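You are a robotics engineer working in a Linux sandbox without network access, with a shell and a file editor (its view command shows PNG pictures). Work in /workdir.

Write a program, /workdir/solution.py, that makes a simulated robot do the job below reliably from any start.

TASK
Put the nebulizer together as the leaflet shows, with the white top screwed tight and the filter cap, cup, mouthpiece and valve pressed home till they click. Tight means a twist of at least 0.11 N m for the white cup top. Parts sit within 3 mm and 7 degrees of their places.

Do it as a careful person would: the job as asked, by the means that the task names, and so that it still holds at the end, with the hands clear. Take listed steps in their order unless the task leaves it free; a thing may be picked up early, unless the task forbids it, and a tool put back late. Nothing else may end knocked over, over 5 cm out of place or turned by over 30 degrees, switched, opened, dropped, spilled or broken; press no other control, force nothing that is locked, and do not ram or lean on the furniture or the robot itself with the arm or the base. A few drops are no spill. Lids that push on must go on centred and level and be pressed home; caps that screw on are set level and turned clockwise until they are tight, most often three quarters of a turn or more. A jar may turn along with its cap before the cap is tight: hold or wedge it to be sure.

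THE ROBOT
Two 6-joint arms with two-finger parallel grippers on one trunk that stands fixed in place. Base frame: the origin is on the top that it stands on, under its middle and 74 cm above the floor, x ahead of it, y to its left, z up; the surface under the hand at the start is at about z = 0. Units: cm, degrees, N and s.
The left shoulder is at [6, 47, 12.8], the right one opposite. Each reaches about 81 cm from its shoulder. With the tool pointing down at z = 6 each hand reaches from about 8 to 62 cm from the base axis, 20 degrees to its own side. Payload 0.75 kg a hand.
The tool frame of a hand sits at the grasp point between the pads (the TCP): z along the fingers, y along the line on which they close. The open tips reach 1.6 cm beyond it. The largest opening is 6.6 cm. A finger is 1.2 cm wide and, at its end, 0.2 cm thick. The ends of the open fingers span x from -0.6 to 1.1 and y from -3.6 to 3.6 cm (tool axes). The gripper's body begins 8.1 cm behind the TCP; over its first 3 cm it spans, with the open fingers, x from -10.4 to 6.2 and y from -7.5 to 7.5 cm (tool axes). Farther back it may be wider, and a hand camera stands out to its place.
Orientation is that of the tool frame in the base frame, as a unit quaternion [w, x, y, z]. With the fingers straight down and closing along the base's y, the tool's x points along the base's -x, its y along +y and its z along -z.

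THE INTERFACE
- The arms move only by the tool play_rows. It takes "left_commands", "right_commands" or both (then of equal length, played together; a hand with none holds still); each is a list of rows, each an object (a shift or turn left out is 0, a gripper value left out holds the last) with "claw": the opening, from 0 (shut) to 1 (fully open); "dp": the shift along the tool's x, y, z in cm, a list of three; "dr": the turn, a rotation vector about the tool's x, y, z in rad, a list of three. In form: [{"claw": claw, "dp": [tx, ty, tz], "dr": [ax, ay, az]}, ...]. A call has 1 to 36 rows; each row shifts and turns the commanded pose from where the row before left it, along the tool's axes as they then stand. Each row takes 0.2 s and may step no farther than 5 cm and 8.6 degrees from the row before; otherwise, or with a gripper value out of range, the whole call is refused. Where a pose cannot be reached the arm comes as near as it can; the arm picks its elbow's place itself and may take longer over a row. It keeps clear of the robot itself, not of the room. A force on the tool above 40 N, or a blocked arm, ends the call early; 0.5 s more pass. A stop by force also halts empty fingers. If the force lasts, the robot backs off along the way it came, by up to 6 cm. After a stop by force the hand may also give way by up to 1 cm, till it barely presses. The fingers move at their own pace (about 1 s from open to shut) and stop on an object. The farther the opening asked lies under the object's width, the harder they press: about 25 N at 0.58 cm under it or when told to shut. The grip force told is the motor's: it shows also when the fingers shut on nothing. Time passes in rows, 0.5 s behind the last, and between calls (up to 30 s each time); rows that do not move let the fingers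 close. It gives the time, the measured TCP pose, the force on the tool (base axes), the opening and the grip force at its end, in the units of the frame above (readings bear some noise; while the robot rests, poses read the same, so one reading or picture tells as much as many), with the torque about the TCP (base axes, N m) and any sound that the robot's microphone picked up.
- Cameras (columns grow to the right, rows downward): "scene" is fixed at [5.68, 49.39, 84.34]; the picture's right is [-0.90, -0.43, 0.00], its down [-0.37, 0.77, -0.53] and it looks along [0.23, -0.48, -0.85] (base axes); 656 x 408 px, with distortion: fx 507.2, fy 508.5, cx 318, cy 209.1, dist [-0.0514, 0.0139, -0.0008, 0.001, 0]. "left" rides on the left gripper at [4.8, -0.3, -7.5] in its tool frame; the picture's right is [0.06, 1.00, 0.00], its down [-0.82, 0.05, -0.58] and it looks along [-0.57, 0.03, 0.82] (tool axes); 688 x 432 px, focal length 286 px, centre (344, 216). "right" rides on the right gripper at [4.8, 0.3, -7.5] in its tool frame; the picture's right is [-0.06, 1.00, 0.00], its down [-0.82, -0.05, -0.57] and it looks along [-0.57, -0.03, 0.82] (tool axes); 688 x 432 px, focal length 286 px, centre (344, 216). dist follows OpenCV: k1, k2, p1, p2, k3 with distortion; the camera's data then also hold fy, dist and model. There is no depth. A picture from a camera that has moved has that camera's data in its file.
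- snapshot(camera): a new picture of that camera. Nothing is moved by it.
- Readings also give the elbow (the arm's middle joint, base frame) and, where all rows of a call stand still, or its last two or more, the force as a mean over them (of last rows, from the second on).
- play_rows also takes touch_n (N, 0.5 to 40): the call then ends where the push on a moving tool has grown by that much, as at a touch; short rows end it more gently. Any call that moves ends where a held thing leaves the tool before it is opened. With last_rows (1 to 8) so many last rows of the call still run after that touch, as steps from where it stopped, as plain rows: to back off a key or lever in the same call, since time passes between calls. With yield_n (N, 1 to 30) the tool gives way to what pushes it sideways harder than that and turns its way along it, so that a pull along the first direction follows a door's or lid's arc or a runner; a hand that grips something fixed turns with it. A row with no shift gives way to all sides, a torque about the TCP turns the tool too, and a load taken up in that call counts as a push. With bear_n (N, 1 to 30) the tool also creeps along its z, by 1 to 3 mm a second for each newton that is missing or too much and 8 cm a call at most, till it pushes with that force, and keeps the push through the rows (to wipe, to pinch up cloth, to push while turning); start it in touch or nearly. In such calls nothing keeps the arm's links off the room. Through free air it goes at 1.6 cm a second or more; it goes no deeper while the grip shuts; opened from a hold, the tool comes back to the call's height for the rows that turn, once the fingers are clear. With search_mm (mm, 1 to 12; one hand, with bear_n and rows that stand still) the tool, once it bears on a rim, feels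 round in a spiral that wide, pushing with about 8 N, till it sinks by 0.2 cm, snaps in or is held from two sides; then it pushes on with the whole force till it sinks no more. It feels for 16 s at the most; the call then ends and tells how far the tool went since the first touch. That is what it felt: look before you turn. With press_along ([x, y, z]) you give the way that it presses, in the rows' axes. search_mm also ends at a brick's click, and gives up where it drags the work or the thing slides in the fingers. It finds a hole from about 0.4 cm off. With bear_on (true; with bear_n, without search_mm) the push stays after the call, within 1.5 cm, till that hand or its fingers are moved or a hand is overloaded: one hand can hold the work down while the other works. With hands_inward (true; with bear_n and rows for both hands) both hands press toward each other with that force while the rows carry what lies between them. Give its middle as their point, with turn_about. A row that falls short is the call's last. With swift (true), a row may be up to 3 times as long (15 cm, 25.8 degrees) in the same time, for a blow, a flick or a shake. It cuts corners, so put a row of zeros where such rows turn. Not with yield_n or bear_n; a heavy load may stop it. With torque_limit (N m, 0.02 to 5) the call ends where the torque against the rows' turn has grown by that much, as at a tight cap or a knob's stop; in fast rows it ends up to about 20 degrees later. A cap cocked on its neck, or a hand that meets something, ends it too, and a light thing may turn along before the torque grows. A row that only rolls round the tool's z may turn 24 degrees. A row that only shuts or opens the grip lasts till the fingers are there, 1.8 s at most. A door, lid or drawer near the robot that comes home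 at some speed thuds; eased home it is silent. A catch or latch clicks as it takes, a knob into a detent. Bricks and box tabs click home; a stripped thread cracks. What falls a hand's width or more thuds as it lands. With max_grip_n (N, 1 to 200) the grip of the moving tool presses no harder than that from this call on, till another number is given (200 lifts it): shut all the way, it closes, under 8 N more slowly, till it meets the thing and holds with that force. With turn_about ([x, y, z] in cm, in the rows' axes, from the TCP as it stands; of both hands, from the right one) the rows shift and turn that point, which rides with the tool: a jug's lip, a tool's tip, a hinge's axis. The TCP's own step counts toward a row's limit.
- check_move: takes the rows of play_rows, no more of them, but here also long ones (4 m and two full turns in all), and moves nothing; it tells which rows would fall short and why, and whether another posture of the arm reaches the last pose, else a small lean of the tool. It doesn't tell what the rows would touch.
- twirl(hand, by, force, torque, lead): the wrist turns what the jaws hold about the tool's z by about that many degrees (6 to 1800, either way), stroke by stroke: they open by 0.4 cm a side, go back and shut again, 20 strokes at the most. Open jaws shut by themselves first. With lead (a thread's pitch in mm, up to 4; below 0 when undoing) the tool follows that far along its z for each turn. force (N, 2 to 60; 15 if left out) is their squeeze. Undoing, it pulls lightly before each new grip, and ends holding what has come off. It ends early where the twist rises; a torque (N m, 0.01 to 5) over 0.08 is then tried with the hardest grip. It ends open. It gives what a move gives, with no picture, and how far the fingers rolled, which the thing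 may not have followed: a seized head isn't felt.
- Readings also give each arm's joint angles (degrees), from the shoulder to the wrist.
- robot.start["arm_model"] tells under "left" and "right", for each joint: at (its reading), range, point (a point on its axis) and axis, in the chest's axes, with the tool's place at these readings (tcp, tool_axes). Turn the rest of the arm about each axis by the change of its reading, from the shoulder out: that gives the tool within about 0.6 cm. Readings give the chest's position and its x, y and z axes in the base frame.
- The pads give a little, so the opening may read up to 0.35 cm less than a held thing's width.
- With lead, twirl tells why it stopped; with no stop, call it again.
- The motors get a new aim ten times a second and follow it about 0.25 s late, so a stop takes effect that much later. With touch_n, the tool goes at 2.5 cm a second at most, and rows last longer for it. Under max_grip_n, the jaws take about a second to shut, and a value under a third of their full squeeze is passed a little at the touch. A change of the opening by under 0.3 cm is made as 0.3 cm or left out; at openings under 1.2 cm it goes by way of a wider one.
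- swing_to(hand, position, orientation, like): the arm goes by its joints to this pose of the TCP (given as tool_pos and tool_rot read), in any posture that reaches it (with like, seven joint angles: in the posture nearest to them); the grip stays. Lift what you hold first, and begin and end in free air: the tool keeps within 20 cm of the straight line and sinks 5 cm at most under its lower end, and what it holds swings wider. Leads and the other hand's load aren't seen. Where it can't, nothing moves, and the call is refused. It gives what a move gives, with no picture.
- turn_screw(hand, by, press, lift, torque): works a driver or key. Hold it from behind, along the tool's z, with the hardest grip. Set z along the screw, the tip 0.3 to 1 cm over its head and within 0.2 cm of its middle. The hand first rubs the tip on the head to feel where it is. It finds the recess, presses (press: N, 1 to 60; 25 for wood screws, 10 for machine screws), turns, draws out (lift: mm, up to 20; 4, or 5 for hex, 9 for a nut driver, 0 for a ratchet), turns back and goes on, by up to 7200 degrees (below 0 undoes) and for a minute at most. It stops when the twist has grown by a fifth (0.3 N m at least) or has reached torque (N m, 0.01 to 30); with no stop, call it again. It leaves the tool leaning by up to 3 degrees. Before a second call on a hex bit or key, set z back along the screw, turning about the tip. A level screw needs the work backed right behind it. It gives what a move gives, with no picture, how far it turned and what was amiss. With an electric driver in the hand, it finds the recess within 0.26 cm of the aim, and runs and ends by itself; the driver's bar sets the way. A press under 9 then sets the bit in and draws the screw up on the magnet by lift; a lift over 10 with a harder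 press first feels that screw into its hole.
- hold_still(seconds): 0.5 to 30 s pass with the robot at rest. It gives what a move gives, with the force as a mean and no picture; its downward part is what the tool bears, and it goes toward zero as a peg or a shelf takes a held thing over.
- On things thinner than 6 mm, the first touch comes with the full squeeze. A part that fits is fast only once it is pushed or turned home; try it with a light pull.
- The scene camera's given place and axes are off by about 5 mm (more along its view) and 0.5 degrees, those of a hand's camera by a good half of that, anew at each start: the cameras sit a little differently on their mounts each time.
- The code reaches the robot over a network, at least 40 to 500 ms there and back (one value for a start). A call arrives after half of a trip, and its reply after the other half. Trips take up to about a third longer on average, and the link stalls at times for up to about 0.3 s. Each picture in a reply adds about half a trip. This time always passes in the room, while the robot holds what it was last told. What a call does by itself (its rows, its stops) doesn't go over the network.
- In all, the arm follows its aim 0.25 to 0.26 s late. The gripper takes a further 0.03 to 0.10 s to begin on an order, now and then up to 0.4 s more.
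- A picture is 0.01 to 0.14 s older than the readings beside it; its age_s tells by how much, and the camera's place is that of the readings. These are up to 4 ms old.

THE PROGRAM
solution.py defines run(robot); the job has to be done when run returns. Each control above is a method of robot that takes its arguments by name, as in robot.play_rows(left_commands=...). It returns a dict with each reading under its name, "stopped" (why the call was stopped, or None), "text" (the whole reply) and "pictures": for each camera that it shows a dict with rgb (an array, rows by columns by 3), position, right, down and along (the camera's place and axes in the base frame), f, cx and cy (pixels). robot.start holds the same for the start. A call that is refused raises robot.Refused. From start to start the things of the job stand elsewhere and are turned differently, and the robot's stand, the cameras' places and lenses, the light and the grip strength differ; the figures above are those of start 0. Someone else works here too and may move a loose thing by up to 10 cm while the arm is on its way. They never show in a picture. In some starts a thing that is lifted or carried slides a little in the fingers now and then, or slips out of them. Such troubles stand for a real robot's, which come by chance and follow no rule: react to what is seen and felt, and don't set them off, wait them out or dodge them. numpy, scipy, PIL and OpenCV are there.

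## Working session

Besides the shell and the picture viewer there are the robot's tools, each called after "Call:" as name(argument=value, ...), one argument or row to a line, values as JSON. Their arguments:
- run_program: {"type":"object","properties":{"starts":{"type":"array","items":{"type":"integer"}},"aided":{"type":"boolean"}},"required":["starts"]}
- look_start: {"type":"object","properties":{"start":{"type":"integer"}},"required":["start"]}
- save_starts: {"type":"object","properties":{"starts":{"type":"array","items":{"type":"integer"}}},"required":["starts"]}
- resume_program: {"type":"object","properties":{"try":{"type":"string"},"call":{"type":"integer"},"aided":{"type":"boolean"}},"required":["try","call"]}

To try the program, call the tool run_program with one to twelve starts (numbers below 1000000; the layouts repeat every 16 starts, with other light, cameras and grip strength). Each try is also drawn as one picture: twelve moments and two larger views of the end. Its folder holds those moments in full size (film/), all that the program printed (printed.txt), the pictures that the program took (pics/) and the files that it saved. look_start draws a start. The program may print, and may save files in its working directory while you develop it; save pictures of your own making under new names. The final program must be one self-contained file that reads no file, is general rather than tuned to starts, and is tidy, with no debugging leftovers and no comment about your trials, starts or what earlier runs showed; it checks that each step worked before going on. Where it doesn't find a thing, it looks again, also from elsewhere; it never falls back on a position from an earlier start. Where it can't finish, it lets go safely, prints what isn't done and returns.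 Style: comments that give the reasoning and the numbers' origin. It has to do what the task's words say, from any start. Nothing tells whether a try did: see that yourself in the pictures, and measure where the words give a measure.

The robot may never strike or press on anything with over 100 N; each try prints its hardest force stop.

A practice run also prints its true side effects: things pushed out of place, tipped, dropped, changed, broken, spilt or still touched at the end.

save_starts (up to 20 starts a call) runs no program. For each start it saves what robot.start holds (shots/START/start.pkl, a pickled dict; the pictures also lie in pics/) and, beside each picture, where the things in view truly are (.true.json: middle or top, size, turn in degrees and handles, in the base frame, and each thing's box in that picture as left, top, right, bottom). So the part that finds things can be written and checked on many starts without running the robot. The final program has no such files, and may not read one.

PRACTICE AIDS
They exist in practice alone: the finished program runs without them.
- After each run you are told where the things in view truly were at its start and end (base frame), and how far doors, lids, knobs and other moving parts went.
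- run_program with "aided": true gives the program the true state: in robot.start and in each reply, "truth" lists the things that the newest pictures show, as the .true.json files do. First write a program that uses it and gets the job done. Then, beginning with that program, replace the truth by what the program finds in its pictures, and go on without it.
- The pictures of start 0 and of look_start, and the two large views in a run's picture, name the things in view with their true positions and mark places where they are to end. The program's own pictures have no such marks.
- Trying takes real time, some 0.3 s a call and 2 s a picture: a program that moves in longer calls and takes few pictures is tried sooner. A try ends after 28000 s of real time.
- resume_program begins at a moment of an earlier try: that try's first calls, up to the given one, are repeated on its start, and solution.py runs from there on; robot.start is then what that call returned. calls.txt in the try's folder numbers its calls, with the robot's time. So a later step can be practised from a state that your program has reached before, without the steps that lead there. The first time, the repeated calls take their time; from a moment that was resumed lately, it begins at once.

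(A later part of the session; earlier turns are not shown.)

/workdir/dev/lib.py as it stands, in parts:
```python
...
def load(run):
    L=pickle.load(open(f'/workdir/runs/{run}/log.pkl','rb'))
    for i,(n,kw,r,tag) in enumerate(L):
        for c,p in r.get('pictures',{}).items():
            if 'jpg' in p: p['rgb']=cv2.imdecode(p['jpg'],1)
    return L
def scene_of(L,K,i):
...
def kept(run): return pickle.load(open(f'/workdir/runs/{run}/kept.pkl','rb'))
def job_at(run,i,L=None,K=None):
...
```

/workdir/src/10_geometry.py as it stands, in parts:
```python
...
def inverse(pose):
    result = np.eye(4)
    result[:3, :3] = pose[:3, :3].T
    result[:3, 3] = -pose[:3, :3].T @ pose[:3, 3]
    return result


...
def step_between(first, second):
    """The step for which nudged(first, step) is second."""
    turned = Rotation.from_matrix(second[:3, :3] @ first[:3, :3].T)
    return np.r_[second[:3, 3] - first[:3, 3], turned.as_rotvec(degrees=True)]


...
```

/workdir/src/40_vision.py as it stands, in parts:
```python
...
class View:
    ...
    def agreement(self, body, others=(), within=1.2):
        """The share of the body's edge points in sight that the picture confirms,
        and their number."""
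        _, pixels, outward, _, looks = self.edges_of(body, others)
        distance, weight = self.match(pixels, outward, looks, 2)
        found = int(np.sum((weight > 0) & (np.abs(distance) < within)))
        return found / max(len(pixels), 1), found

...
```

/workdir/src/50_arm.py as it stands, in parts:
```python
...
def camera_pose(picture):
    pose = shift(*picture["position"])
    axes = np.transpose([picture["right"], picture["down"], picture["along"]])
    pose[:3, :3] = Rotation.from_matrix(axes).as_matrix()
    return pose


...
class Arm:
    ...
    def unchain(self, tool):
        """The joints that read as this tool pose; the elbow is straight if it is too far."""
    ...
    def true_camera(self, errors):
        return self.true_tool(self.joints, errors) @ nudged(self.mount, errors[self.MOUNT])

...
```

```bash
cd /workdir && head -c 29000 src/80_job.py
```

```text
# --------------------------------------------------------------------------
# The job.
# --------------------------------------------------------------------------

JOSTLED = (0.15, 0.15, 0, 0, 0, 1)   # how far the work may shift a light thing on the table


def guises_of(name, dropped):
    """How a part may show. The mouthpiece's spout is sought only once its tube is found."""
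    shape = mouthpiece_shape() if name == "mouthpiece" else PARTS[name].shape
    lean = 5 if dropped else 0.05   # it may have come to stand on a tray's rim
    guises = [Guise(shape, [np.eye(4)], 0.15, 1.5, (0.3, 0.3, 0.25, lean, lean, 6))]
    if dropped:
        shape, stances = fallen_shape(name), []
        for tilt, roll in FALLS[name]:
            lying = Body(shape, turn("x", tilt) @ turn("z", roll) @ shift(0, 0, -PARTS[name].height / 2))
            stances += [turn("z", yaw) @ lying.resting(0)
                        for yaw in range(0, 360, 15 if tilt < 180 else 360)]
        guises.append(Guise(shape, stances, 0.3, 2.5, (0.3, 0.3, 0.3, 7, 7, 7)))
    return guises


class Bench:
    """Gets the hands about, and keeps track of where everything is."""

    def __init__(self, robot):
        self.arms = [Arm(robot, "left"), Arm(robot, "right")]
        self.world = World(robot, self.arms, [*FURNITURE, *PARTS])
        self.things = self.world.things
        self.furniture = dict(FURNITURE)   # the compressor's shape grows with each part
        self.parked = set()
        self.missed = {}      # things that a picture did not show, and where they should be
        self.sought = set()   # things that were looked for since the last part went home
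        for arm in self.arms:
            self.world.find_mount(arm, robot.start["pictures"][arm.side])

    def seat(self, name, above=0.0):
        return self.things["compressor"].pose @ shift(*PARTS[name].seat) @ shift(0, 0, above)

    # ---- Getting about ----

    def safe_height(self, arm):
        """For the TCP: the fingertips or the load pass 3 cm above all but the leaflet."""
        tops = [self.furniture["compressor"].hull(),
                *(self.things[name].hull() for name in PARTS if name in self.things)]
        hanging = arm.load.hull()[:, 2].max() if arm.load else 0
        return np.concatenate(tops)[:, 2].max() + 3 + max(hanging, 2)

    def park(self, arm):
        """Draws the hand back to before its shoulder."""
        if arm not in self.parked:
            arm.travel(hand_at(arm.shoulder + (20, 0, 9), 0, 0), self.safe_height(arm))
            self.parked.add(arm)

    def go(self, arm, pose):
        for other in self.arms:
            if other is not arm:
                self.park(other)
        self.parked.discard(arm)
        arm.travel(arm.raised(pose), self.safe_height(arm))

    # ---- Looking ----

    @staticmethod
    def enough(name):
        return PARTS[name].enough if name in PARTS else 0.58

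    def look(self, arm):
        """Takes a picture and checks all that should be in it."""
        view = self.world.view(arm)
        for name in [*FURNITURE, *PARTS]:
            if name in self.things and self.things[name] is not arm.fence:
                share = self.world.check(arm, view, name, self.enough(name) - 0.05)
                if share is not None:
                    view.shares[name] = share
                    self.missed.pop(name, None)
                    if share < 0.35:   # as much as chance edges give
                        self.miss(name)
        log('   look', arm.side, ' '.join(f'{k[:5]}={v:.2f}' for k, v in view.shares.items())); keep(self, arm, view)  #DEV
        return view

    def miss(self, name):
        self.missed[name] = self.things[name].pose[:3, 3]

    def sees(self, view, name):
        return view.shares.get(name, 0) >= self.enough(name) - 0.05

    def look_at(self, point, distance, slant=0, aside=0):
        arm, pose = best_viewpoint(self.world, point, distance, slant, aside)
        self.go(arm, pose)
        if arm.width < WIDEST - 0.5 and not arm.load:
            arm.jaws(WIDEST)
        return arm, self.look(arm)

    def look_round(self, name, distance, slant=0, asides=(-25, 25, 0)):
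        """Pictures of a known thing from several sides."""
        views = []
        for aside in asides:
            views.append(self.look_at(self.things[name].pose[:3, 3], distance, slant, aside)[1])
            if name in self.missed:
                break
        return views

    def search(self, arm, view, name, middle, half, dropped=False):
        floors = [((*middle[:2], 0.25 if name in PARTS else 0), half)]   # on a tray or beside it
        if name in PARTS:
            guises = guises_of(name, dropped)
            if dropped:
                floors += [(carry(self.things["compressor"].pose, DECK * UP), 8),
                           (self.seat(name, PARTS[name].proud)[:3, 3], 1)]
        else:
            yaws = {"compressor": range(0, 360, 10),
                    "leaflet": range(-126, -53, 6)}.get(name, range(0, 90, 10))
            guises = [Guise(self.furniture[name], [turn("z", yaw) for yaw in yaws], 0.8, 4,
                            (0.8, 0.8, 0.03, 0.05, 0.05, 6))]
        if not self.world.search(arm, view, name, guises, floors, self.enough(name)):
            return False
        self.missed.pop(name, None)
        if name == "mouthpiece" and self.things[name].shape is guises[0].shape:
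            self.find_spout([view])
        return True

    def find(self, name, around):
        """Looks for a thing round a point, and then ever farther afield, till pictures
        from other sides bear a find out. Returns whether it is found."""
        log('-- find', name, around)  #DEV
        self.sought.add(name)
        self.things.pop(name, None)
        distance, half, asides = (22, 12, (-30, 30)) if name in PARTS else (32, 16, (25,))
        # These spots cover the part of the table that the hands can reach.
        spots = sorted(lattice((18, 32, 46), range(-45, 46, 15), [0]),
                       key=lambda spot: np.linalg.norm(spot - around))
        for point, aside in [(around, 0), (around, -45), *product(spots, [0])]:
            self.missed[name] = around
            with suppress(OutOfReach):
                arm, view = self.look_at(point, distance, aside=aside)
                if self.search(arm, view, name, point, half, dropped=True):
                    views = self.look_round(name, distance - 2, asides=asides)
                    if all(self.sees(view, name) for view in views):
                        report(self, name)  #DEV
                        return True
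            self.things.pop(name, None)
        self.missed[name] = around
        return False

    def survey(self):
        """Finds the trays, one before each arm, what is on them, the compressor between
        them and the leaflet behind it. A part that is not seen now is sought later."""
        self.survey_tray("right tray", -24, list(PARTS)[3:])
        if not self.find("compressor", np.array([31.0, 0, 3])):
            raise Trouble("the compressor was not found")
        self.find("leaflet", self.things["compressor"].pose[:3, 3] + (12, 0, 0))
        for arm in self.arms:
            arm.fence = self.things.get("leaflet")
        self.survey_tray("left tray", 24, list(PARTS)[:3])

    def survey_tray(self, tray, y, names):
        middle = np.array([30.0, y, 0])
        if self.find(tray, middle):
            middle = self.things[tray].pose[:3, 3]
        for aside in (0, -40, 40):
            if not set(names) <= set(self.things):
                arm, view = self.look_at(middle, 24, aside=aside)
                for name in names:
                    if name not in self.things and not self.search(arm, view, name, middle, 8):
                        self.missed[name] = middle
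        if {tray, "mouthpiece"} <= set(self.things) and "mouthpiece" in names:   # it is on a peg
            peg = (inverse(self.things[tray].pose) @ self.things["mouthpiece"].pose)[:3, 3]
            self.things[tray].shape = self.things[tray].shape.joined(peg_shape(), peg)

    def find_spout(self, views):
        """Turns the mouthpiece to where its spout is brighter than what lies beside it."""
        body, spout = self.things["mouthpiece"], spout_shape()
        body.shape = mouthpiece_shape()

        def brightness(pose):
            return sum(view.contrasts(Body(spout, pose), (0.5, 0, -0.5), self.things.values()).sum()
                       for view in views)
        body.pose = max((body.pose @ turn("z", yaw) for yaw in range(0, 360, 2)), key=brightness)
        body.shape = PARTS["mouthpiece"].shape
        self.world.renew(self.world.slots["mouthpiece"][5:], [2])

    def find_foot(self, views):
        """Turns the cup to where the bevels of its square foot lie on thin bright lines."""
        cup, foot, yaws = self.things["cup"], foot_shape(), np.arange(0, 90, 0.5)
        scores = np.array([
            np.mean([view.contrasts(Body(foot, cup.pose @ turn("z", yaw)), (-0.5, 1, -0.5)).mean()
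                     for view in views]) for yaw in yaws])
        peak = np.maximum(scores - scores.max() / 2, 0) @ np.exp(4j * np.radians(yaws))
        cup.pose = cup.pose @ turn("z", np.angle(peak, deg=True) / 4)
        self.world.renew(self.world.slots["cup"][5:], [0.1])

    def track(self, arm):
        """Looks round, and finds how the held part sits in the fingers."""
        view, load = self.look(arm), arm.load
        local = copy.copy(view)
        local.pose = inverse(arm.tool) @ view.pose
        others = [Body(body.shape, inverse(arm.tool) @ body.pose) for body in self.things.values()]

        def fitted(slide, swing):
            seen = Body(load.shape, shift(*PINCH - slide * arm.tool[2, :3]) @ turn("y", swing)
                        @ shift(*-PINCH) @ load.settled)
            lever = lever_of(seen.pose[:3, 3] - PINCH)
            local.fit(seen, lever @ spread(0.06, 0.03, 0.08, 0.7, 1.5, 0.7) @ lever.T, others)
            return local.agreement(seen, others, 1.0)[0], seen.pose
        share, pose = fitted(0, 0)
        # It may have slid down between the pads, or even have swung about them. The bolder
        # the guess, the better it must fit.
        for swings, gain in (([0], 0.1), ([-12, -8, -4, 4, 8, 12], 0.15)):
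            if share < 0.92 - gain:
                other = max((fitted(slide, swing) for slide in np.arange(-0.6, 1.7, 0.2)
                             for swing in swings), key=lambda fit: fit[0])
                log('   wide track', len(swings), round(share, 2), round(other[0], 2), step_between(load.pose, other[1]))  #DEV
                if other[0] > max(share + gain, 0.7):
                    share, pose = other
                    load.settled = pose
            if load.name == "filter":   # too little of it shows to tell a swing
                break
        log('   track', round(share, 2), step_between(load.pose, pose), 'w', arm.width, arm.reply[arm.side + '_gripper_force'])  #DEV
        if share > 0.45:
            load.pose = pose
        keep(self, arm, view)  #DEV
        return view


class Job(Bench):
    """Puts the parts on the compressor."""

    def __init__(self, robot):
        super().__init__(robot)
        self.fitted = []
        self.twists = []     # the torques read while the top was turned
        self.tight = False

    def holder(self):
        return next((arm for arm in self.arms if arm.load), None)

    def watch(self, arm, name):
        """Looks, and breaks off if a thing that the hand is about to work among is gone."""
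        view = self.look(arm)
        if {name, "compressor", *(set(PARTS) - self.sought)} & set(self.missed):
            raise Trouble("something has been moved")
        return view

    def pick(self, arm, name, grasp, yaw=0.0):
        """Takes a part; `grasp` is the tool's pose in the part's frame."""
        part, body = PARTS[name], self.things[name]

        def above(height):
            return shift(0, 0, height) @ body.pose @ grasp
        # The last picture from above the part comes with the fingertips still clear of it.
        tips = carry(above(0), PINCH)[2]
        head = body.hull()[:, 2].max() - tips
        self.go(arm, above(max(head + 3, 7.5 - tips)))
        arm.jaws(opening(name))
        for height in (head + 1.3, 0.6, 0, None):
            if not self.sees(self.watch(arm, name), name):
                self.miss(name)
                raise Trouble(f"the {name} is not as it was seen")
            if height is not None:
                arm.move(above(height), pace=0.8)
                log('   miss', step_between(above(height), arm.tool))  #DEV
        report(self, name)  #DEV
        arm.jaws(0, max_grip_n=part.grip)
        log('   shut', arm.width, arm.reply[arm.side + '_gripper_force'])  #DEV
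        if not 0.55 * part.width < arm.width < part.width + 0.4:
            self.miss(name)
            raise Trouble(f"the fingers did not get hold of the {name}")
        del self.things[name]
        pose = inverse(arm.tool) @ body.pose
        pose[1, 3] -= carry(pose, carry(grasp, PINCH) * UP)[1]   # the fingers centre it
        shape = squeezed_filter_shape(arm.width, pose[1, :3]) if name == "filter" else body.shape
        arm.load = Load(name, shape, pose, body.pose, yaw)
        arm.move(shift(0, 0, 3) @ arm.tool, pace=0.6, free=False)
        for other in self.things:
            self.world.loosen([other], JOSTLED)
        self.track(arm)
        arm.load.settled = arm.load.pose

    def release(self, arm):
        load, arm.load = arm.load, None
        head = carry(arm.tool, load.hull())[:, 2].max() - carry(arm.tool, PINCH)[2]
        arm.jaws(opening(load.name))
        self.look(arm)
        arm.rise(head + 1.5)
        self.look(arm)

    def set_down(self, arm, pose):
        """Puts the held part down somewhere else than on its seat."""
        load = arm.load

        def above(height):
            return shift(0, 0, height) @ pose @ inverse(load.pose)
        self.go(arm, above(4))
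        self.track(arm)
        for height in (1.5, 0.5, 0):
            arm.move(above(height), pace=0.5, free=height > 0)
        self.missed[load.name] = pose[:3, 3]   # it may yet topple or roll
        self.release(arm)

    def stand_up(self, name):
        """Puts a fallen part on its foot, on a free spot of a tray."""
        spots = [spot for tray in ("left tray", "right tray") if tray in self.things
                 for spot in carry(self.things[tray].pose,
                                   lattice((-4, 0, 4), (-4, 0, 4), [TRAY_FLOOR]))]
        arm, grasp, pose = best_righting(self.world, name, spots)
        log('stand up', name, arm.side, round(tilt_of(self.things[name].pose)), 180 - round(tilt_of(self.things[name].pose @ grasp)), 180 - round(tilt_of(pose @ grasp)), round(tilt_of(pose)), pose[:3, 3])  #DEV
        self.pick(arm, name, grasp)
        arm.load.source = pose
        self.set_down(arm, pose)

    def bring(self, name):
        """Takes the part so that it can go on its seat. If no hand can turn the mouthpiece
        far enough on the way, it is first set there turned, and then taken again."""
        body = self.things[name]
        body.pose = upright(body.pose)
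        self.world.renew(self.world.slots[name][3:5], [0.3, 0.3])
        if name == "cup":   # its foot shows only from low down
            self.find_foot(self.look_round(name, 18, slant=42))
        if name == "mouthpiece":
            self.find_spout(self.look_round(name, 21, asides=(-35, 35)))
        if name in self.missed:
            raise Trouble(f"the {name} has been moved")
        report(self, name)  #DEV
        seat = self.seat(name, PARTS[name].proud)
        _, arm, grasp, place = best_grasp(self.world, name, body.pose, [seat])
        if arm is None and name == "mouthpiece":
            halfway = [seat @ turn("z", yaw) for yaw in range(45, 360, 45)]
            halfway = [pose for pose in halfway if best_grasp(self.world, name, pose, [seat])[0] < 3]
            _, arm, grasp, place = best_grasp(self.world, name, body.pose, halfway)
        if arm is None:
            raise Trouble(f"no hand can bring the {name} to its place")
        log('   plan', round(_, 2), arm.side, round(180 - tilt_of(grasp)))  #DEV
        self.pick(arm, name, grasp, heading((inverse(seat) @ place)[:, 0]))

    def place(self, arm):
        """Sets the held part on its seat, pushes it home if it clicks, and lets go."""
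        load, name, part = arm.load, arm.load.name, PARTS[arm.load.name]

        def above(height):
            return self.seat(name, part.proud + height) @ turn("z", load.yaw) @ inverse(load.pose)

        def too_high(height):
            return step_between(above(height), arm.tool)[2]
        # From either side the part does not hide its seat.
        self.go(arm, above(part.entry + 2.5) @ shift(0, 4.5, 0))
        views = [self.track(arm)]
        if "compressor" not in self.missed:
            arm.move(arm.raised(above(part.entry + 2.5) @ shift(0, -4.5, 0)))
            views.append(self.track(arm))
        if not any(self.sees(view, "compressor") for view in views):
            self.miss("compressor")
        for height in (1.8, 1.1, 0.65, 0.35):
            if "compressor" in self.missed:
                raise Trouble("the compressor has been moved")
            arm.move(above(part.entry + height), pace=0.8)
            self.track(arm)
            log('   miss', step_between(above(part.entry + height), arm.tool))  #DEV
        arm.line_up(above(part.entry + 0.35))
        log('   lined', step_between(above(part.entry + height), arm.tool))  #DEV
        final = not part.period or abs(wrapped(load.yaw, part.period)) < 1
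        rest = 0 if final else 0.6   # a mouthpiece that is yet to be turned is set on loosely
        for height in np.linspace(part.entry, rest, int(part.entry / 0.7) + 2)[1:]:
            arm.move(above(height), pace=0.25, free=False)
            log('   in', round(height, 2), step_between(above(height), arm.tool), arm.reply[arm.side + '_force'])  #DEV
            if too_high(height) > 0.8:
                break
        if final:   # lightly at first, so that nothing is forced; two of the fits are tight
            arm.bear_down(12 if name in ("mouthpiece", "valve") else 7, too_high(0) + 1)
        else:
            arm.relax()
        self.world.loosen(["compressor"], JOSTLED)
        self.track(arm)
        log('   rest', step_between(above(0), arm.tool))  #DEV
        if too_high(rest) > 0.5 and not arm.clicked:
            if name == "cup":   # its square foot has 4 degrees of play: try ever farther to each side
                load.refusals += 1
                load.pose = load.settled = load.pose @ turn("z", 4 * load.refusals * (-1) ** load.refusals)
            raise Trouble(f"the {name} does not go in")
        pose = arm.tool @ load.pose
        if final and name in CLICKING and not arm.clicked:
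            arm.bear_down(40, part.proud + 0.7)
            log('   pushed', step_between(above(0), arm.tool))  #DEV
        self.world.put_on(name, "compressor", Body(part.shape, pose), (0.1, 0.1, 0.15, 1.5, 1.5, 2))
        if arm.clicked:
            self.sink(name)
        self.release(arm)
        report(self, name)  #DEV

    def sink(self, name):
        """After its click a part is to be looked for at its seat's height."""
        self.things[name].pose[2, 3] = self.seat(name)[2, 3]
        self.world.loosen(["compressor", name], JOSTLED)

    def press(self, name):
        """Presses a part that would not click in the grip, from above with the fingertips."""
        part, (width, depth) = PARTS[name], CLICKING[name]
        arm, yaw, pitch = best_reach(self.world, self.seat(name, part.height)[:3, 3], width, [0], name)
        log('press', name, arm.side, pitch)  #DEV
        # Leaning fingertips touch a flat top with their lower corners.
        touch = np.array([0.05 + 0.04 * min(pitch, 10) * (depth == 0), 0, 0.1 - depth])

        def above(height):
            rim = carry(self.things[name].pose, part.height * UP)
            rim[2] = self.seat(name, part.proud + part.height + height)[2, 3]
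            return hand_at(rim, yaw, pitch) @ shift(*-touch)
        self.go(arm, above(depth + 2.8))
        self.watch(arm, name)
        arm.jaws(width, max_grip_n=200)
        for height in (1.7, 1.0, 0.45):
            arm.move(above(depth + height), pace=0.6)
            self.look(arm)
            log('   miss', step_between(above(depth + height), arm.tool))  #DEV
        arm.line_up(above(depth + 0.45))
        arm.move(above(0), pace=0.3)
        log('   on', step_between(above(0), arm.tool))  #DEV
        arm.bear_down(45, part.proud + 0.35 + max(step_between(above(0), arm.tool)[2], 0))
        self.world.loosen([name], (0.05, 0.05, 0.1, 1, 1, 2))
        if arm.clicked:
            self.sink(name)
        arm.rise(depth + 2.5)
        arm.jaws(WIDEST)
        self.look(arm)
        report(self, name)  #DEV
        if not arm.clicked:
            raise Trouble(f"the {name} did not click")

    def screw(self):
        """Turns the top clockwise, stroke by stroke, till it is tight.

        The cup's square foot keeps the cup from turning along. The wrist's friction reads
        about 0.05 N m, give or take half of that; 0.18 N m more is well above the 0.11 N m
        that the task asks for, and well below what turns the compressor on the table."""
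        swing = 54   # to either side; the thread has two turns of 3 mm, and up to one is idle
        arm, yaw, pitch = best_reach(self.world, self.seat("top", 0.8)[:3, 3], WIDEST,
                                     [-swing, 0, swing], "top")
        log('screw', arm.side, pitch)  #DEV

        def at(angle, height):
            return hand_at(self.seat("top", 0.8 + height)[:3, 3], yaw + angle, pitch)
        self.go(arm, at(swing, 5.5))
        arm.jaws(WIDEST)
        for height in (3, 0.6):
            self.watch(arm, "top")
            arm.move(at(swing, height), pace=0.8)
        for _ in range(14):
            self.watch(arm, "top")
            arm.move(at(swing, 0), pace=0.6)
            level = step_between(at(swing, 0), arm.tool)[2] - 0.08
            log('   miss', step_between(at(swing, 0), arm.tool))  #DEV
            arm.jaws(0, max_grip_n=9)
            angle, gain = swing, 0
            while angle > -swing and not self.tight:
                angle -= 12 if gain < 0.06 else 2.5
                arm.move(at(angle, level + 0.3 * (angle - swing) / 360), free=False)
                self.twists.append(-arm.tool[:3, 2] @ arm.reply[arm.side + "_torque"])
                idle = np.median(self.twists[:18])
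                gain = self.twists[-1] - idle
                self.tight = np.mean(self.twists[-2:]) - idle > 0.18
                log('   turn', angle, '%.3f %.3f' % (self.twists[-1], gain), step_between(at(angle, 0), arm.tool), arm.width, arm.reply[arm.side + '_gripper_force'])  #DEV
            arm.relax()
            arm.jaws(WIDEST)
            self.world.loosen(["top"], (0.05, 0.05, 0.15, 1, 1, 0))
            self.world.loosen(["compressor", "top"], JOSTLED)
            self.look(arm)
            report(self, 'top')  #DEV
            if self.tight:
                break
            arm.follow([arm.joints_for(at(back, 0.6)) for back in np.arange(angle, swing + 1, 6)])
        arm.rise(4.5)
        self.look(arm)
        if not self.tight:
            raise Trouble("the top did not get tight")

    def sits(self, name, play=0.0):
        """Whether the part is within the task's 3 mm and 7 degrees of its seat,
        or no more than `play` above that."""
        off, period = inverse(self.seat(name)) @ self.things[name].pose, PARTS[name].period
        log('   off', name, off[:3, 3], round(tilt_of(off), 1), round(heading(off[:, 0]), 1))  #DEV
        off[2, 3] -= np.clip(off[2, 3], 0, play)
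        return (name not in self.missed and np.linalg.norm(off[:3, 3]) < 0.3 and tilt_of(off) < 7
                and (not period or abs(wrapped(heading(off[:, 0]), period)) < 7))

    def fast(self, name):
        return self.tight if name == "top" else any(arm.clicked for arm in self.arms)

    def find_missed(self, name):
        """Finds what the work on this part needs, and what else may have got in its way."""
        for other in [*FURNITURE, *PARTS]:
            needed = other in (name, "compressor")
            if other in self.missed and (needed or not (other in self.sought or self.holder())):
                if not self.find(other, self.missed[other]) and needed:
                    raise Hopeless(f"the {other} was not found")

    def fit(self, name):
        """One attempt to bring a part home from wherever it is."""
        part = PARTS[name]
        play = 1.5 * part.proud
        self.find_missed(name)
        if not (self.holder() or self.fast(name) or self.sits(name, play)):
            if tilt_of(self.things[name].pose) > 8:
                self.stand_up(name)
                raise Trouble(f"the {name} had fallen over")
            self.bring(name)
        if self.holder():
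            self.place(self.holder())
        if not self.fast(name):
            self.confirm(name, play)
            if name == "top":
                self.screw()
            if name in CLICKING:
                self.press(name)
        self.confirm(name)
        del self.things[name]
        self.furniture["compressor"] = self.furniture["compressor"].joined(part.shape, part.seat)
        self.things["compressor"].shape = self.furniture["compressor"]
        self.fitted.append(name)
        self.sought -= set(self.things)
        for arm in self.arms:
            arm.clicked = False

    def confirm(self, name, play=0.0):
        """Makes sure that the part sits; heights show best in slanting pictures."""
        if not self.sits(name, play) and name not in self.missed:
            self.world.loosen([name], (0.1, 0.1, 0.2, 1, 1, 2))
            self.look_round(name, 20, slant=40, asides=(-30, 30))
            report(self, name)  #DEV
        if not self.sits(name, play):
            raise Trouble(f"the {name} does not sit right")

    def recover(self, name):
        """After a mishap: eases off, frees the fingers, and notes a part that has fallen."""
        for arm in set(self.arms) - self.parked:
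            with suppress(Trouble):
                arm.relax()
            if not arm.load:
                arm.jaws(min(arm.width + 0.6, WIDEST))
            if not (name in self.things or self.holder()):
                self.missed.setdefault(name, arm.tool[:3, 3] * (1, 1, 0))

    def assemble(self):
        self.survey()
        for name in self.things: report(self, name)  #DEV
        for name in PARTS:
            attempts = 8
            while name not in self.fitted:
                log('== fit', name, attempts)  #DEV
                try:
                    self.fit(name)
                except Trouble as trouble:
                    print(name, 'TROUBLE', trouble); log('TROUBLE', trouble)  #DEV
                    self.recover(name)
                    attempts -= 1
                    if not attempts or isinstance(trouble, Hopeless):
                        raise

    def withdraw(self):
        """Puts back what a hand still holds, and draws both hands clear."""
        for arm in sorted(self.arms, key=lambda arm: arm in self.parked):
            if arm.load:
                with suppress(Trouble):
                    self.set_down(arm, arm.load.source)
            with suppress(Trouble):
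                self.park(arm)


def run(robot):
    job = Job(robot)
    try:
        job.assemble()
        print("The nebulizer is put together.")
    except Trouble as trouble:
        undone = ", ".join(name for name in PARTS if name not in job.fitted)
        print(f"Stopped, because {trouble}. Not fitted: {undone}.")
    job.withdraw()
```

```bash
cd /workdir && cat dev/rec.py dev/lib.py dev/show.py dev/lg.sh dev/ed.py dev/build.py; ls; ls dev; ls tries 2>/dev/null | tail -20
```

```text
import pickle, traceback
np.set_printoptions(precision=2, suppress=True, linewidth=200)
LOG = []
class Rec:
    def __init__(s, robot):
        s.robot = robot; s.start = robot.start; s.Refused = robot.Refused; LOG.append(('start', {}, robot.start, '')); s.tag = ''
    def __getattr__(s, n):
        def f(**kw):
            r = getattr(s.robot, n)(**kw); LOG.append((n, kw, r, s.tag))
            extra = [l for l in r.get('text', '').split('\n') if l and not l.startswith(('left_', 'right_', 'chest', 'clock', 'left joints', 'right joints', 'stops so far'))]
            if extra and n != 'snapshot': log('     #', n, extra)
            return r
        return f
def dump():
    out = []
    for n, kw, r, tag in LOG:
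        r = dict(r)
        r['pictures'] = {c: {**{k: v for k, v in p.items() if k != 'rgb'}, 'jpg': cv2.imencode('.jpg', p['rgb'], [cv2.IMWRITE_JPEG_QUALITY, 97, cv2.IMWRITE_JPEG_SAMPLING_FACTOR, cv2.IMWRITE_JPEG_SAMPLING_FACTOR_444])[1]} for c, p in r.get('pictures', {}).items()}
        out.append((n, kw, r, tag))
    pickle.dump(out, open('log.pkl', 'wb')); pickle.dump(KEPT, open('kept.pkl', 'wb'))
OUT = open('log.txt', 'w')
def log(*a): print(f'[{len(LOG) - 1}]', *a, file=OUT, flush=True)
KEPT = {}
def keep(job, arm, view):
    KEPT[max(i for i, e in enumerate(LOG) if e[0] == 'snapshot')] = dict(side=arm.side, pose=view.pose.copy(), tool=arm.tool, width=arm.width, things={n: b.pose.copy() for n, b in job.things.items()}, fitted=list(job.fitted), load=arm.load and (arm.load.name, arm.load.pose.copy()), errors=arm.errors.copy())
TRUE_NAMES = {'nebulizer leaflet': 'leaflet', 'nebulizer compressor': 'compressor', 'air filter': 'filter', 'green baffle': 'baffle', 'blue filter cap': 'cap', 'nebulizer cup': 'cup', 'white cup top': 'top', 'clear mouthpiece': 'mouthpiece', 'orange valve': 'valve', 'gray peg tray': 'right tray', 'small gray tray': 'left tray'}
def report(job, name):
    P = job.things[name].pose; t = None
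    for e in LOG:
        for x in e[2].get('truth') or []:
            if TRUE_NAMES.get(x['name']) == name: t = x
    log('   EST', name, P[:3, 3], 'yaw %.1f tilt %.1f' % (heading(P[:, 0]), tilt_of(P)), '' if t is None else f"TRUE {t['centre']} yaw {t.get('yaw')} tilt {t.get('tilt')} z {t.get('foot_top_z')}")
main = globals().get('run')
def run(robot):
    try: main(Rec(robot))
    except Exception: log(traceback.format_exc()); print(traceback.format_exc()[-300:])
    finally: dump()

import sys, glob, pickle, os
sys.path.insert(0,'/workdir/dev')
from sheet import *
def log(*a): print(*a)
def keep(*a): pass
def report(*a): pass
for f in sorted(glob.glob('/workdir/src/[0-8]*.py')): exec(compile(open(f).read(),f,'exec'))
np.set_printoptions(precision=2, suppress=True, linewidth=200)
NAMES={'nebulizer leaflet':'leaflet','nebulizer compressor':'compressor','air filter':'filter','green baffle':'baffle','blue filter cap':'cap','nebulizer cup':'cup','white cup top':'top','clear mouthpiece':'mouthpiece','orange valve':'valve','gray peg tray':'trayR','small gray tray':'trayL'}
def builder(n): return globals()[n.rstrip('LR')+'_shape']
def true_pose(t):
    n=NAMES[t['name']]; P=shift(*t['centre'][:2],t['foot_top_z'][0])@turn('z',t['yaw'])
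    if n=='mouthpiece': P=P@shift(0,1.45,0)
    return P
def campose(p):
    T=np.eye(4); T[:3,:3]=Rotation.from_matrix(np.array([p['right'],p['down'],p['along']]).T).as_matrix(); T[:3,3]=p['position']; return T
def darkmask(v):
    d=(cv2.GaussianBlur(v.rgb,(0,0),1).max(2)<0.42*np.percentile(v.rgb[:150].max(2),60)).astype(np.uint8)
    d[:135]=0
    n,lab,st,_=cv2.connectedComponentsWithStats(cv2.morphologyEx(d,cv2.MORPH_OPEN,np.ones((5,5))))
    m=np.isin(lab,[i for i in range(1,n) if st[i,4]>5000]).astype(np.uint8)
    v.free[cv2.dilate(m,np.ones((13,13)))>0]=0
def draw(v,bodies,hiding=(),zoom=2,box=None):
    im=cv2.resize(v.rgb,None,fx=zoom,fy=zoom,interpolation=cv2.INTER_CUBIC)
    for b in bodies:
        _,px,out,_,looks=v.edges_of(b,[*bodies,*hiding]); d,w=v.match(px,out,looks,2)
        for p,dd,ww in zip(px,d,w):
            c=(0,255,0) if ww>0 and abs(dd)<0.6 else (255,255,0) if ww>0 and abs(dd)<1.2 else (255,0,0)
            cv2.circle(im,tuple(np.round((p+0.5)*zoom-0.5).astype(int).tolist()),1,c,-1)
    if box: im=im[int(box[1]*zoom):int(box[3]*zoom),int(box[0]*zoom):int(box[2]*zoom)]
    return im
def coarse(v,bodies,rng=24):
    E=[v.edges_of(b,bodies) for b in bodies]; px=np.concatenate([e[1] for e in E])[::2]; out=np.concatenate([e[2] for e in E])[::2]; lk=np.concatenate([e[4] for e in E])[::2]
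    ch=cv2.GaussianBlur(v.channels,(0,0),2.5); g=np.stack(np.meshgrid(np.arange(-rng,rng+1,2),np.arange(-rng,rng+1,2)),-1).reshape(-1,2)
    P=px[:,None]+g; r=np.arange(len(px))
    f=(sample(ch,P-2*out[:,None])-sample(ch,P+2*out[:,None]))[r,:,lk[:,0]]*lk[:,1:]*sample(v.free,P)
    d=g[np.tanh(f/20).sum(0).argmax()]
    v.pose=v.pose@turn('y',-np.degrees(d[0]/v.focal)*0.9)@turn('x',np.degrees(d[1]/v.focal)*0.9)

def truth_of(st):
    import json
    T={}
    for f in glob.glob(f'/workdir/shots/{st}/pics/*.true.json'):
        d=json.load(open(f)); d=d if isinstance(d,list) else d.get('things',d)
        for t in d:
            if t['name'] in NAMES: T[NAMES[t['name']]]=true_pose(t)
    return T
def load(run):
    L=pickle.load(open(f'/workdir/runs/{run}/log.pkl','rb'))
    for i,(n,kw,r,tag) in enumerate(L):
        for c,p in r.get('pictures',{}).items():
            if 'jpg' in p: p['rgb']=cv2.imdecode(p['jpg'],1)
    return L
def scene_of(L,K,i):
    k=K[i]; v=View(L[i][2]['pictures'][k['side']],k['pose']); v.hide_fingers(k['tool'],k['width'])
    SH={**FURNITURE,**{n:p.shape for n,p in PARTS.items()}}
    for n in k.get('fitted',()): SH['compressor']=SH['compressor'].joined(PARTS[n].shape,PARTS[n].seat)
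    for n,p in k['things'].items():
        if tilt_of(p)>25: SH[n]=fallen_shape(n)
    if 'fitted' not in k and len(k['things'])>=3 and i>22:
        for n,p in PARTS.items():
            if n in k['things'] or (k['load'] and k['load'][0]==n): break
            SH['compressor']=SH['compressor'].joined(p.shape,p.seat)
    B={n:Body(SH[n],p) for n,p in k['things'].items()}
    if k['load']:
        n,p=k['load']; B[n]=Body(squeezed_filter_shape(k['width'],p[1,:3]) if n=='filter' else SH[n],k['tool']@p)
    return v,B
def kept(run): return pickle.load(open(f'/workdir/runs/{run}/kept.pkl','rb'))
def job_at(run,i,L=None,K=None):
    L=L or load(run); K=K or kept(run); i=max(j for j in K if j<=i)
    class R: start=L[0][2]
    job=Job(R); v,B=scene_of(L,K,i)
    for n in K[i]['things']: job.world.put(n,B[n],(.05,.05,.05,.2,.2,.2))
    job.furniture['compressor']=B['compressor'].shape
    for arm in job.arms:
        j=max((j for j in K if j<=i and K[j]['side']==arm.side),default=None)
        if j: arm.errors=K[j]['errors'].copy(); arm.joints=arm.joints_for(K[j]['tool']); arm.width=K[j]['width']
        arm.fence=job.things.get('leaflet')
    return job,v
"""show.py RUN idx... : overlay of believed poses; -f full, -n no overlay, -z:NAME zoom on a thing"""
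from lib import *
run=sys.argv[1]; L=load(run); K=pickle.load(open(f'/workdir/runs/{run}/kept.pkl','rb'))
full='-f' in sys.argv; ids=[int(a) for a in sys.argv[2:] if a[0]!='-']; ims=[]; z=[a[3:] for a in sys.argv if a.startswith('-z:')]
for i in ids:
    v,B=scene_of(L,K,i)
    box=(184,0,504,300); zoom=1.25
    if z: c=v.project(carry(B[z[0]].pose,(0,0,1.5))); c=np.clip(c,60,(628,372)); box=(c[0]-60,c[1]-60,c[0]+60,c[1]+60); zoom=3
    for b in ([[]] if '-n' in sys.argv else [[],list(B.values())] if '-b' in sys.argv else [list(B.values())]):
        ims.append(draw(v,b,zoom=1) if full else draw(v,b,zoom=zoom,box=tuple(np.round(box))))
sheet(ims,cols=(2 if len(ims)<=4 else 3) if full else min(4,len(ims)),labels=np.repeat(ids,len(ims)//len(ids)).tolist())
#!/bin/bash
# lg.sh run from to [exclude-regex]
awk -F'[][]' -v a=$2 -v b=$3 '$2>=a && $2<=b' /workdir/runs/$1/log.txt | grep -Ev "${4:-   miss|   look|  turn|   track|wide|nudged}" | sed 's/ rel \[.*\] TRUE/ TRUE/; s/  */ /g' | cut -c1-230
def sub(p,a,b):
    p='/workdir/'+p; s=open(p).read(); assert s.count(a)==1,(p,a,s.count(a)); open(p,'w').write(s.replace(a,b))
def cut(p,a,b,new):
    p='/workdir/'+p; s=open(p).read(); i=s.index(a); j=s.index(b,i) if b else len(s); open(p,'w').write(s[:i]+new+s[j:])
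G,S,M,T,V,A,W,P,J=('src/'+n+'.py' for n in '10_geometry 20_shape 30_models 35_parts 40_vision 50_arm 60_world 70_plan 80_job'.split())
"""python3 dev/build.py [main.py ...]  -> solution.py ; with --final strips #DEV lines"""
import sys,glob
final='--final' in sys.argv; extra=[a for a in sys.argv[1:] if not a.startswith('--')]
files=sorted(glob.glob('/workdir/src/[0-9]*.py'))+([] if final else ['/workdir/dev/rec.py'])+extra
s=''.join(open(f).read() for f in files)
if final: s=''.join(l for l in s.splitlines(True) if '#DEV' not in l)
open('/workdir/solution.py','w').write(s.rstrip('\n')+'\n'); compile(s,'solution.py','exec'); print(len(s.splitlines()),'lines')
dev
pics
runs
shots
solution.py
src
start0
a2.py
a3.py
a4.py
ba.py
base.py
build.py
c1.py
c2.py
c3.py
d1.py
d2.py
d3.py
d4.py
e1.py
e2.py
e3.py
e4.py
ed.py
f1.py
f2.py
f3.py
f4.py
f5.py
f6.py
f7.py
f8.py
h0.py
h1.py
h2.py
h3.py
j1.py
k1.py
k2.py
kin.pkl
l1.py
lg.sh
lib.py
m1.py
m2.py
models_v0.py
names.py
o1.py
p1.py
p2.py
poses2.pkl
pushes.py
q1.py
q2.py
rec.py
s1.py
s2.py
sheet.py
show.py
slides.py
t1.py
tr.py
vision_v0.py
```

```bash
cd /workdir && dev/lg.sh 013_start9 215 275 'XXXX' | head -80
```

```text
[216] look right mouth=0.81
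[216] track 0.99 [-0.02 -0.01 -0.01 -0.04 0.11 0.02] w 4.88 18.9
[218] look right compr=0.86 left =0.75
[218] track 0.95 [ 0. 0. 0. -0.04 -0.02 0.02] w 4.88 19.1
[220] look right compr=0.85 left =1.00
[220] track 0.96 [-0.01 -0.01 -0. 0.01 -0.11 -0. ] w 4.88 19.1
[222] look right compr=0.87 left =0.97
[222] track 0.98 [ 0. 0.01 0. -0.02 0.03 0.01] w 4.88 19.5
[222] miss [ 0.21 -0. -1.05 -0.66 0.38 -0.14]
[224] look right compr=0.86 left =0.97
[224] track 0.99 [ 0. -0. -0. 0.02 0.01 -0.01] w 4.88 19.1
[224] miss [-0.02 0.1 -0.41 -0.7 0.35 -0.15]
[226] look right compr=0.87 left =0.99
[226] track 0.99 [ 0. 0. 0. -0.02 0.01 0.01] w 4.88 19.1
[226] miss [-0.11 0.09 -0.08 0.01 0.08 0.27]
[228] look right compr=0.88 left =1.00
[228] track 0.97 [-0. -0. 0. 0.02 -0.01 -0.01] w 4.88 19.7
[228] miss [-0.03 0.06 0.07 0.16 0.11 0.05]
[229] lined [ 0.02 0.04 0.06 0.06 0.02 -0.02]
[230] in 1.2 [ 0.05 -0. 0.12 -0.04 -0.07 0.02] [11.4, 19.3, 3.6]
[231] in 0.6 [ 0.05 -0.03 -0.02 -0.05 -0.07 -0.05] [12.7, 20.8, 2.6]
[232] in 0.0 [-0.05 -0.05 -0.08 0.05 -0.01 -0.1 ] [10.4, 18.1, 3.2]
[232] push [0. 0. 0.] -0.2 None 4.84
[233] push [-0.01 -0.01 0. ] 3.4 [13.06, 20.11, 4.54] 4.84
[234] push [-0.03 -0.1 0.03] 7.4 [13.37, 21.22, 8.15] 4.84
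[236] look right compr=0.82 left =0.95
[236] track 0.95 [-0.08 -0.01 0.04 -0.13 0.29 0.07] w 4.84 18.8
[236] rest [ 0.02 0.03 -0.05 -0.13 0.12 0.17]
[238] look right compr=0.85 left =0.95 top=0.98
[240] look right compr=0.93 left =1.00 top=0.90
[240] EST top [39.34 5.64 13.04] yaw 48.7 tilt 0.1 TRUE [38.7, 5.7, 14.8] yaw -24.0 tilt 0 z [13.1, 16.5]
[240] off top [-0.05 0.03 0.54] 0.1 130.2
[240] off top [-0.05 0.03 0.54] 0.1 130.2
[240] screw left 0
[244] nudged? compressor 0.1 0.84
[244] nudged? left tray 0.27 0.99
[244] nudged? right tray 0.0 1.0
[244] nudged? top 0.32 0.36
[244] look left compr=0.84 left =0.99 right=1.00 top=0.32
[244] TROUBLE something has been moved
[246] == fit top 7
[246] -- find top [39.35 5.67 13.04]
[248] nudged? compressor 0.13 0.52
[248] nudged? right tray 0.21 0.98
[248] look left compr=0.13 right=0.98 valve=1.00
[248] search top [102] (array([39.39, 5.7 , 13.11]), 0)
[250] nudged? compressor 0.1 0.95
[250] look left compr=0.95 right=0.94 top=0.88 mouth=0.94 valve=1.00
[252] look left compr=0.89 left =0.67 right=1.00 top=0.88 mouth=0.92 valve=1.00
[252] EST top [39.39 5.54 13.05] yaw -0.0 tilt 0.2 TRUE [38.7, 5.7, 14.8] yaw -24.0 tilt 0 z [13.1, 16.5]
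[252] off top [0.05 0. 0.52] 0.1 81.4
[252] off top [0.05 0. 0.52] 0.1 81.4
[252] off top [0.05 0. 0.52] 0.1 81.4
[252] screw left 0
[255] nudged? compressor 0.18 0.88
[255] nudged? right tray 0.0 1.0
[255] nudged? top 0.33 0.34
[255] look left compr=0.88 left =0.98 right=1.00 top=0.33
[255] TROUBLE something has been moved
[257] == fit top 6
[257] -- find top [39.4 5.54 13.05]
[259] nudged? compressor 0.22 0.53
[259] nudged? right tray 0.3 0.98
[259] look left compr=0.22 right=0.98 valve=1.00
[259] search top [104] (array([39.31, 5.59, 13.14]), 0)
[261] nudged? compressor 0.11 0.95
[261] look left compr=0.95 right=0.98 top=0.83 mouth=0.94 valve=1.00
[263] look left compr=0.88 left =0.69 right=1.00 top=0.89 mouth=0.91 valve=1.00
[263] EST top [39.38 5.55 13.06] yaw -0.0 tilt 0.2 TRUE [38.7, 5.7, 14.8] yaw -24.0 tilt 0 z [13.1, 16.5]
[263] off top [0.04 0.02 0.51] 0.2 81.4
[263] off top [0.04 0.02 0.51] 0.2 81.4
[263] off top [0.04 0.02 0.51] 0.2 81.4
[263] screw left 0
[266] nudged? compressor 0.18 0.89
[266] nudged? right tray 0.01 1.0
[266] nudged? top 0.32 0.36
[266] look left compr=0.89 left =0.97 right=1.00 top=0.32
[266] TROUBLE something has been moved
[268] == fit top 5
[268] -- find top [39.38 5.55 13.06]
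```

```bash
cd /workdir/dev && python3 show.py 013_start9 244 248 -f -b
```

```text
(no output)
```

View /tmp/a.png

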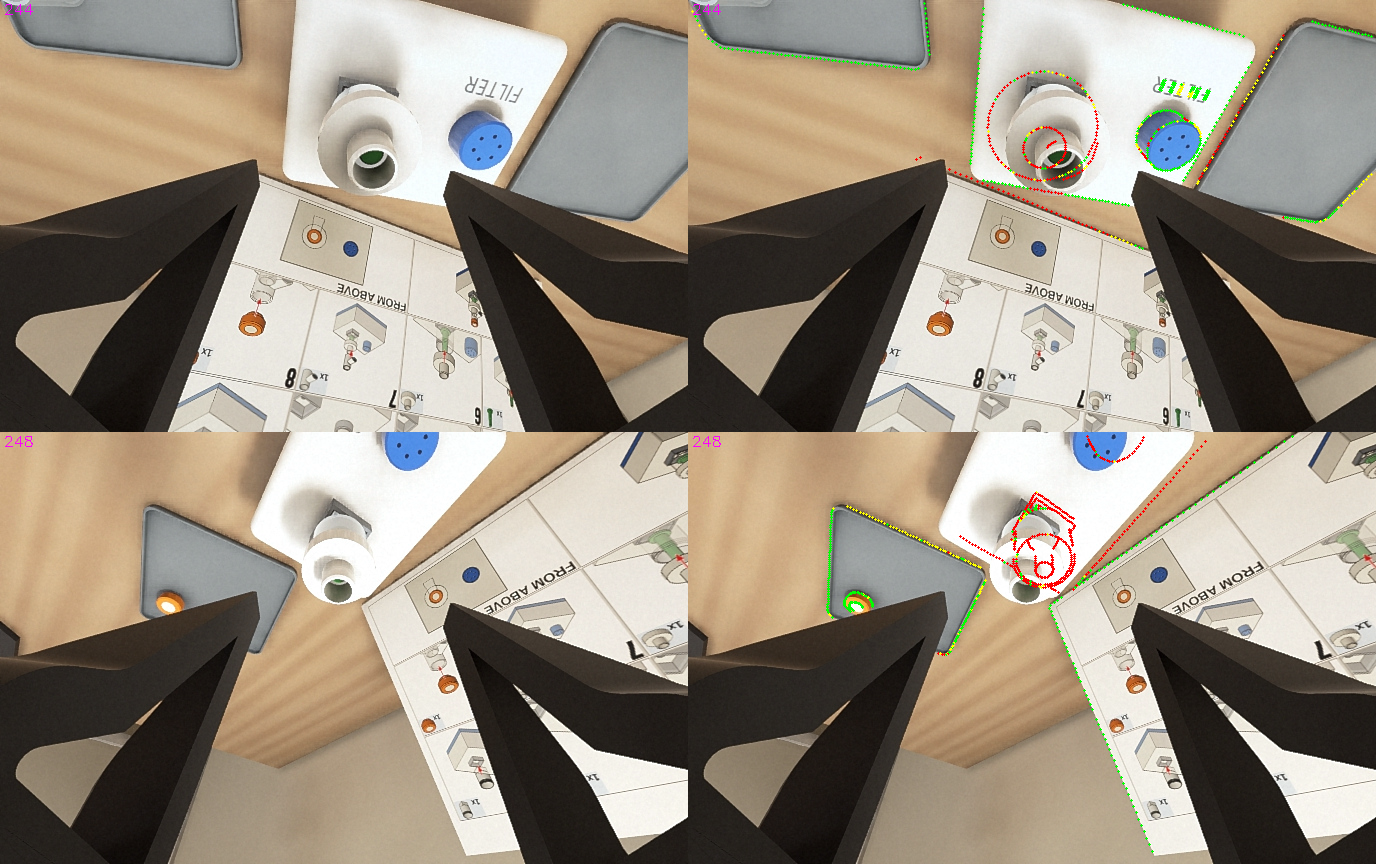

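```bash
cd /workdir/dev && cat > g1.py <<'E'
from lib import *
run='013_start9'; L=load(run); K=kept(run)
job,_=job_at(run,240,L,K)
arm=job.arms[0]
comp=job.things['compressor']
for i in sorted(K):
    k=K[i]
    if k['side']!='left' or i<140 or i>270: continue
    v,B=scene_of(L,K,i)
    if 'compressor' not in B: continue
    sh=v.agreement(B['compressor'],list(B.values()))[0]
    if sh<0.7: continue
    pic=L[i][2]['pictures']['left']; arm.joints=arm.unchain(camera_pose(pic)@inverse(arm.mount))
    seen=comp.pose@inverse(B['compressor'].pose)@v.pose
    pred=arm.true_camera(arm.errors)
    d=step_between(pred,seen)
    Jm=np.transpose([step_between(pred,arm.true_camera(arm.errors+0.01*o)) for o in np.eye(len(arm.errors))[:6]])/0.01
    print(i,arm.joints.round(0),'d',d,'joint',np.linalg.solve(Jm,d))
print(arm.errors)
E
python3 g1.py
```

```text
140 [52. 30. 63. -5. 80.  7.] d [-0.18  0.02  0.01 -0.01  0.01 -0.59] joint [ 0.17 -0.27  0.44  0.09 -0.19 -0.42]
149 [52. 30. 66. -4. 77.  7.] d [-0.18  0.02  0.    0.01  0.01 -0.62] joint [ 0.17 -0.26  0.43  0.08 -0.18 -0.46]
160 [52. 30. 66. -4. 77.  7.] d [-0.11 -0.05  0.    0.02  0.01 -0.09] joint [ 0.14 -0.05  0.09 -0.01 -0.01  0.05]
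162 [52. 30. 60. -4. 83.  7.] d [-0.11 -0.07  0.02 -0.02  0.02 -0.08] joint [ 0.15 -0.04  0.03  0.02  0.01  0.06]
176 [ 46.  22.  64.   1.  77. -10.] d [-0.11 -0.08  0.01 -0.01 -0.   -0.19] joint [ 0.16 -0.05  0.05  0.02 -0.01 -0.03]
178 [57. 21. 64. -5. 77.  2.] d [-0.12 -0.08  0.01 -0.03  0.01 -0.14] joint [ 0.17 -0.01  0.    0.01 -0.01  0.04]
180 [52. 21. 66. -3. 75. -4.] d [-0.11 -0.09  0.01 -0.02  0.   -0.11] joint [ 0.17 -0.01 -0.01 -0.01 -0.    0.06]
182 [52. 21. 67. -3. 74. -4.] d [-0.11 -0.09  0.01 -0.02  0.   -0.11] joint [ 0.17 -0.   -0.01 -0.01  0.    0.06]
184 [52. 21. 68. -3. 73. -4.] d [-0.11 -0.08  0.01 -0.01  0.01 -0.13] joint [ 0.17 -0.01 -0.01 -0.    0.01  0.04]
186 [51. 21. 69. -3. 73. -4.] d [-0.11 -0.09  0.   -0.01  0.   -0.12] joint [ 0.17 -0.   -0.   -0.01 -0.01  0.06]
199 [51. 23. 75. -3. 66. -4.] d [-0.08 -0.1  -0.   -0.02 -0.01 -0.19] joint [ 0.15  0.05 -0.08  0.01  0.01 -0.04]
201 [52. 23. 75. -3. 66. -4.] d [-0.07 -0.09 -0.   -0.01 -0.01 -0.18] joint [ 0.14  0.04 -0.07  0.01  0.02 -0.04]
203 [51. 23. 71. -3. 70. -3.] d [-0.08 -0.09  0.   -0.01 -0.   -0.16] joint [ 0.15  0.04 -0.06  0.01  0.01 -0.01]
244 [ 51.  50.  15.  -3. 118.  65.] d [-0.67 -1.04 -0.   -0.09  0.05 -1.27] joint [  1.25  14.24 -28.33   0.02  14.05  -0.17]
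250 [ 47.  24.  54.   4.  95. -38.] d [-0.06 -0.03 -0.03  0.03  0.03  0.02] joint [ 0.08 -0.05  0.14 -0.01 -0.06  0.09]
252 [ 56.  24.  54. -10.  95.  30.] d [-0.02  0.01 -0.01 -0.04  0.14  0.01] joint [-0.03 -0.02  0.06  0.14  0.02  0.01]
255 [ 51.  48.  20.  -3. 115.  65.] d [-0.55 -0.76 -0.01 -0.14  0.14 -1.04] joint [ 0.94  3.7  -7.15  0.22  3.43 -0.02]
261 [ 47.  24.  54.   4.  95. -38.] d [-0.01  0.01 -0.06 -0.03  0.09  0.02] joint [-0.02 -0.04  0.18  0.08 -0.1   0.  ]
263 [56. 24. 54. -9. 95. 30.] d [ 0.02  0.02 -0.01 -0.08  0.21  0.01] joint [-0.09 -0.01  0.04  0.23  0.01 -0.04]
266 [ 51.  47.  20.  -3. 116.  65.] d [-0.49 -0.7  -0.02 -0.17  0.2  -0.94] joint [ 0.84  3.3  -6.32  0.3   3.01  0.03]
[-0.39  0.02 -0.2   2.77 -2.71  3.64  0.   -0.   -0.14  0.05 -0.4   0.   -0.11  0.38 -0.12  0.21 -0.36  0.14 -0.08  0.01 -0.02 -0.    0.   -0.    0.01  0.    0.01]
```

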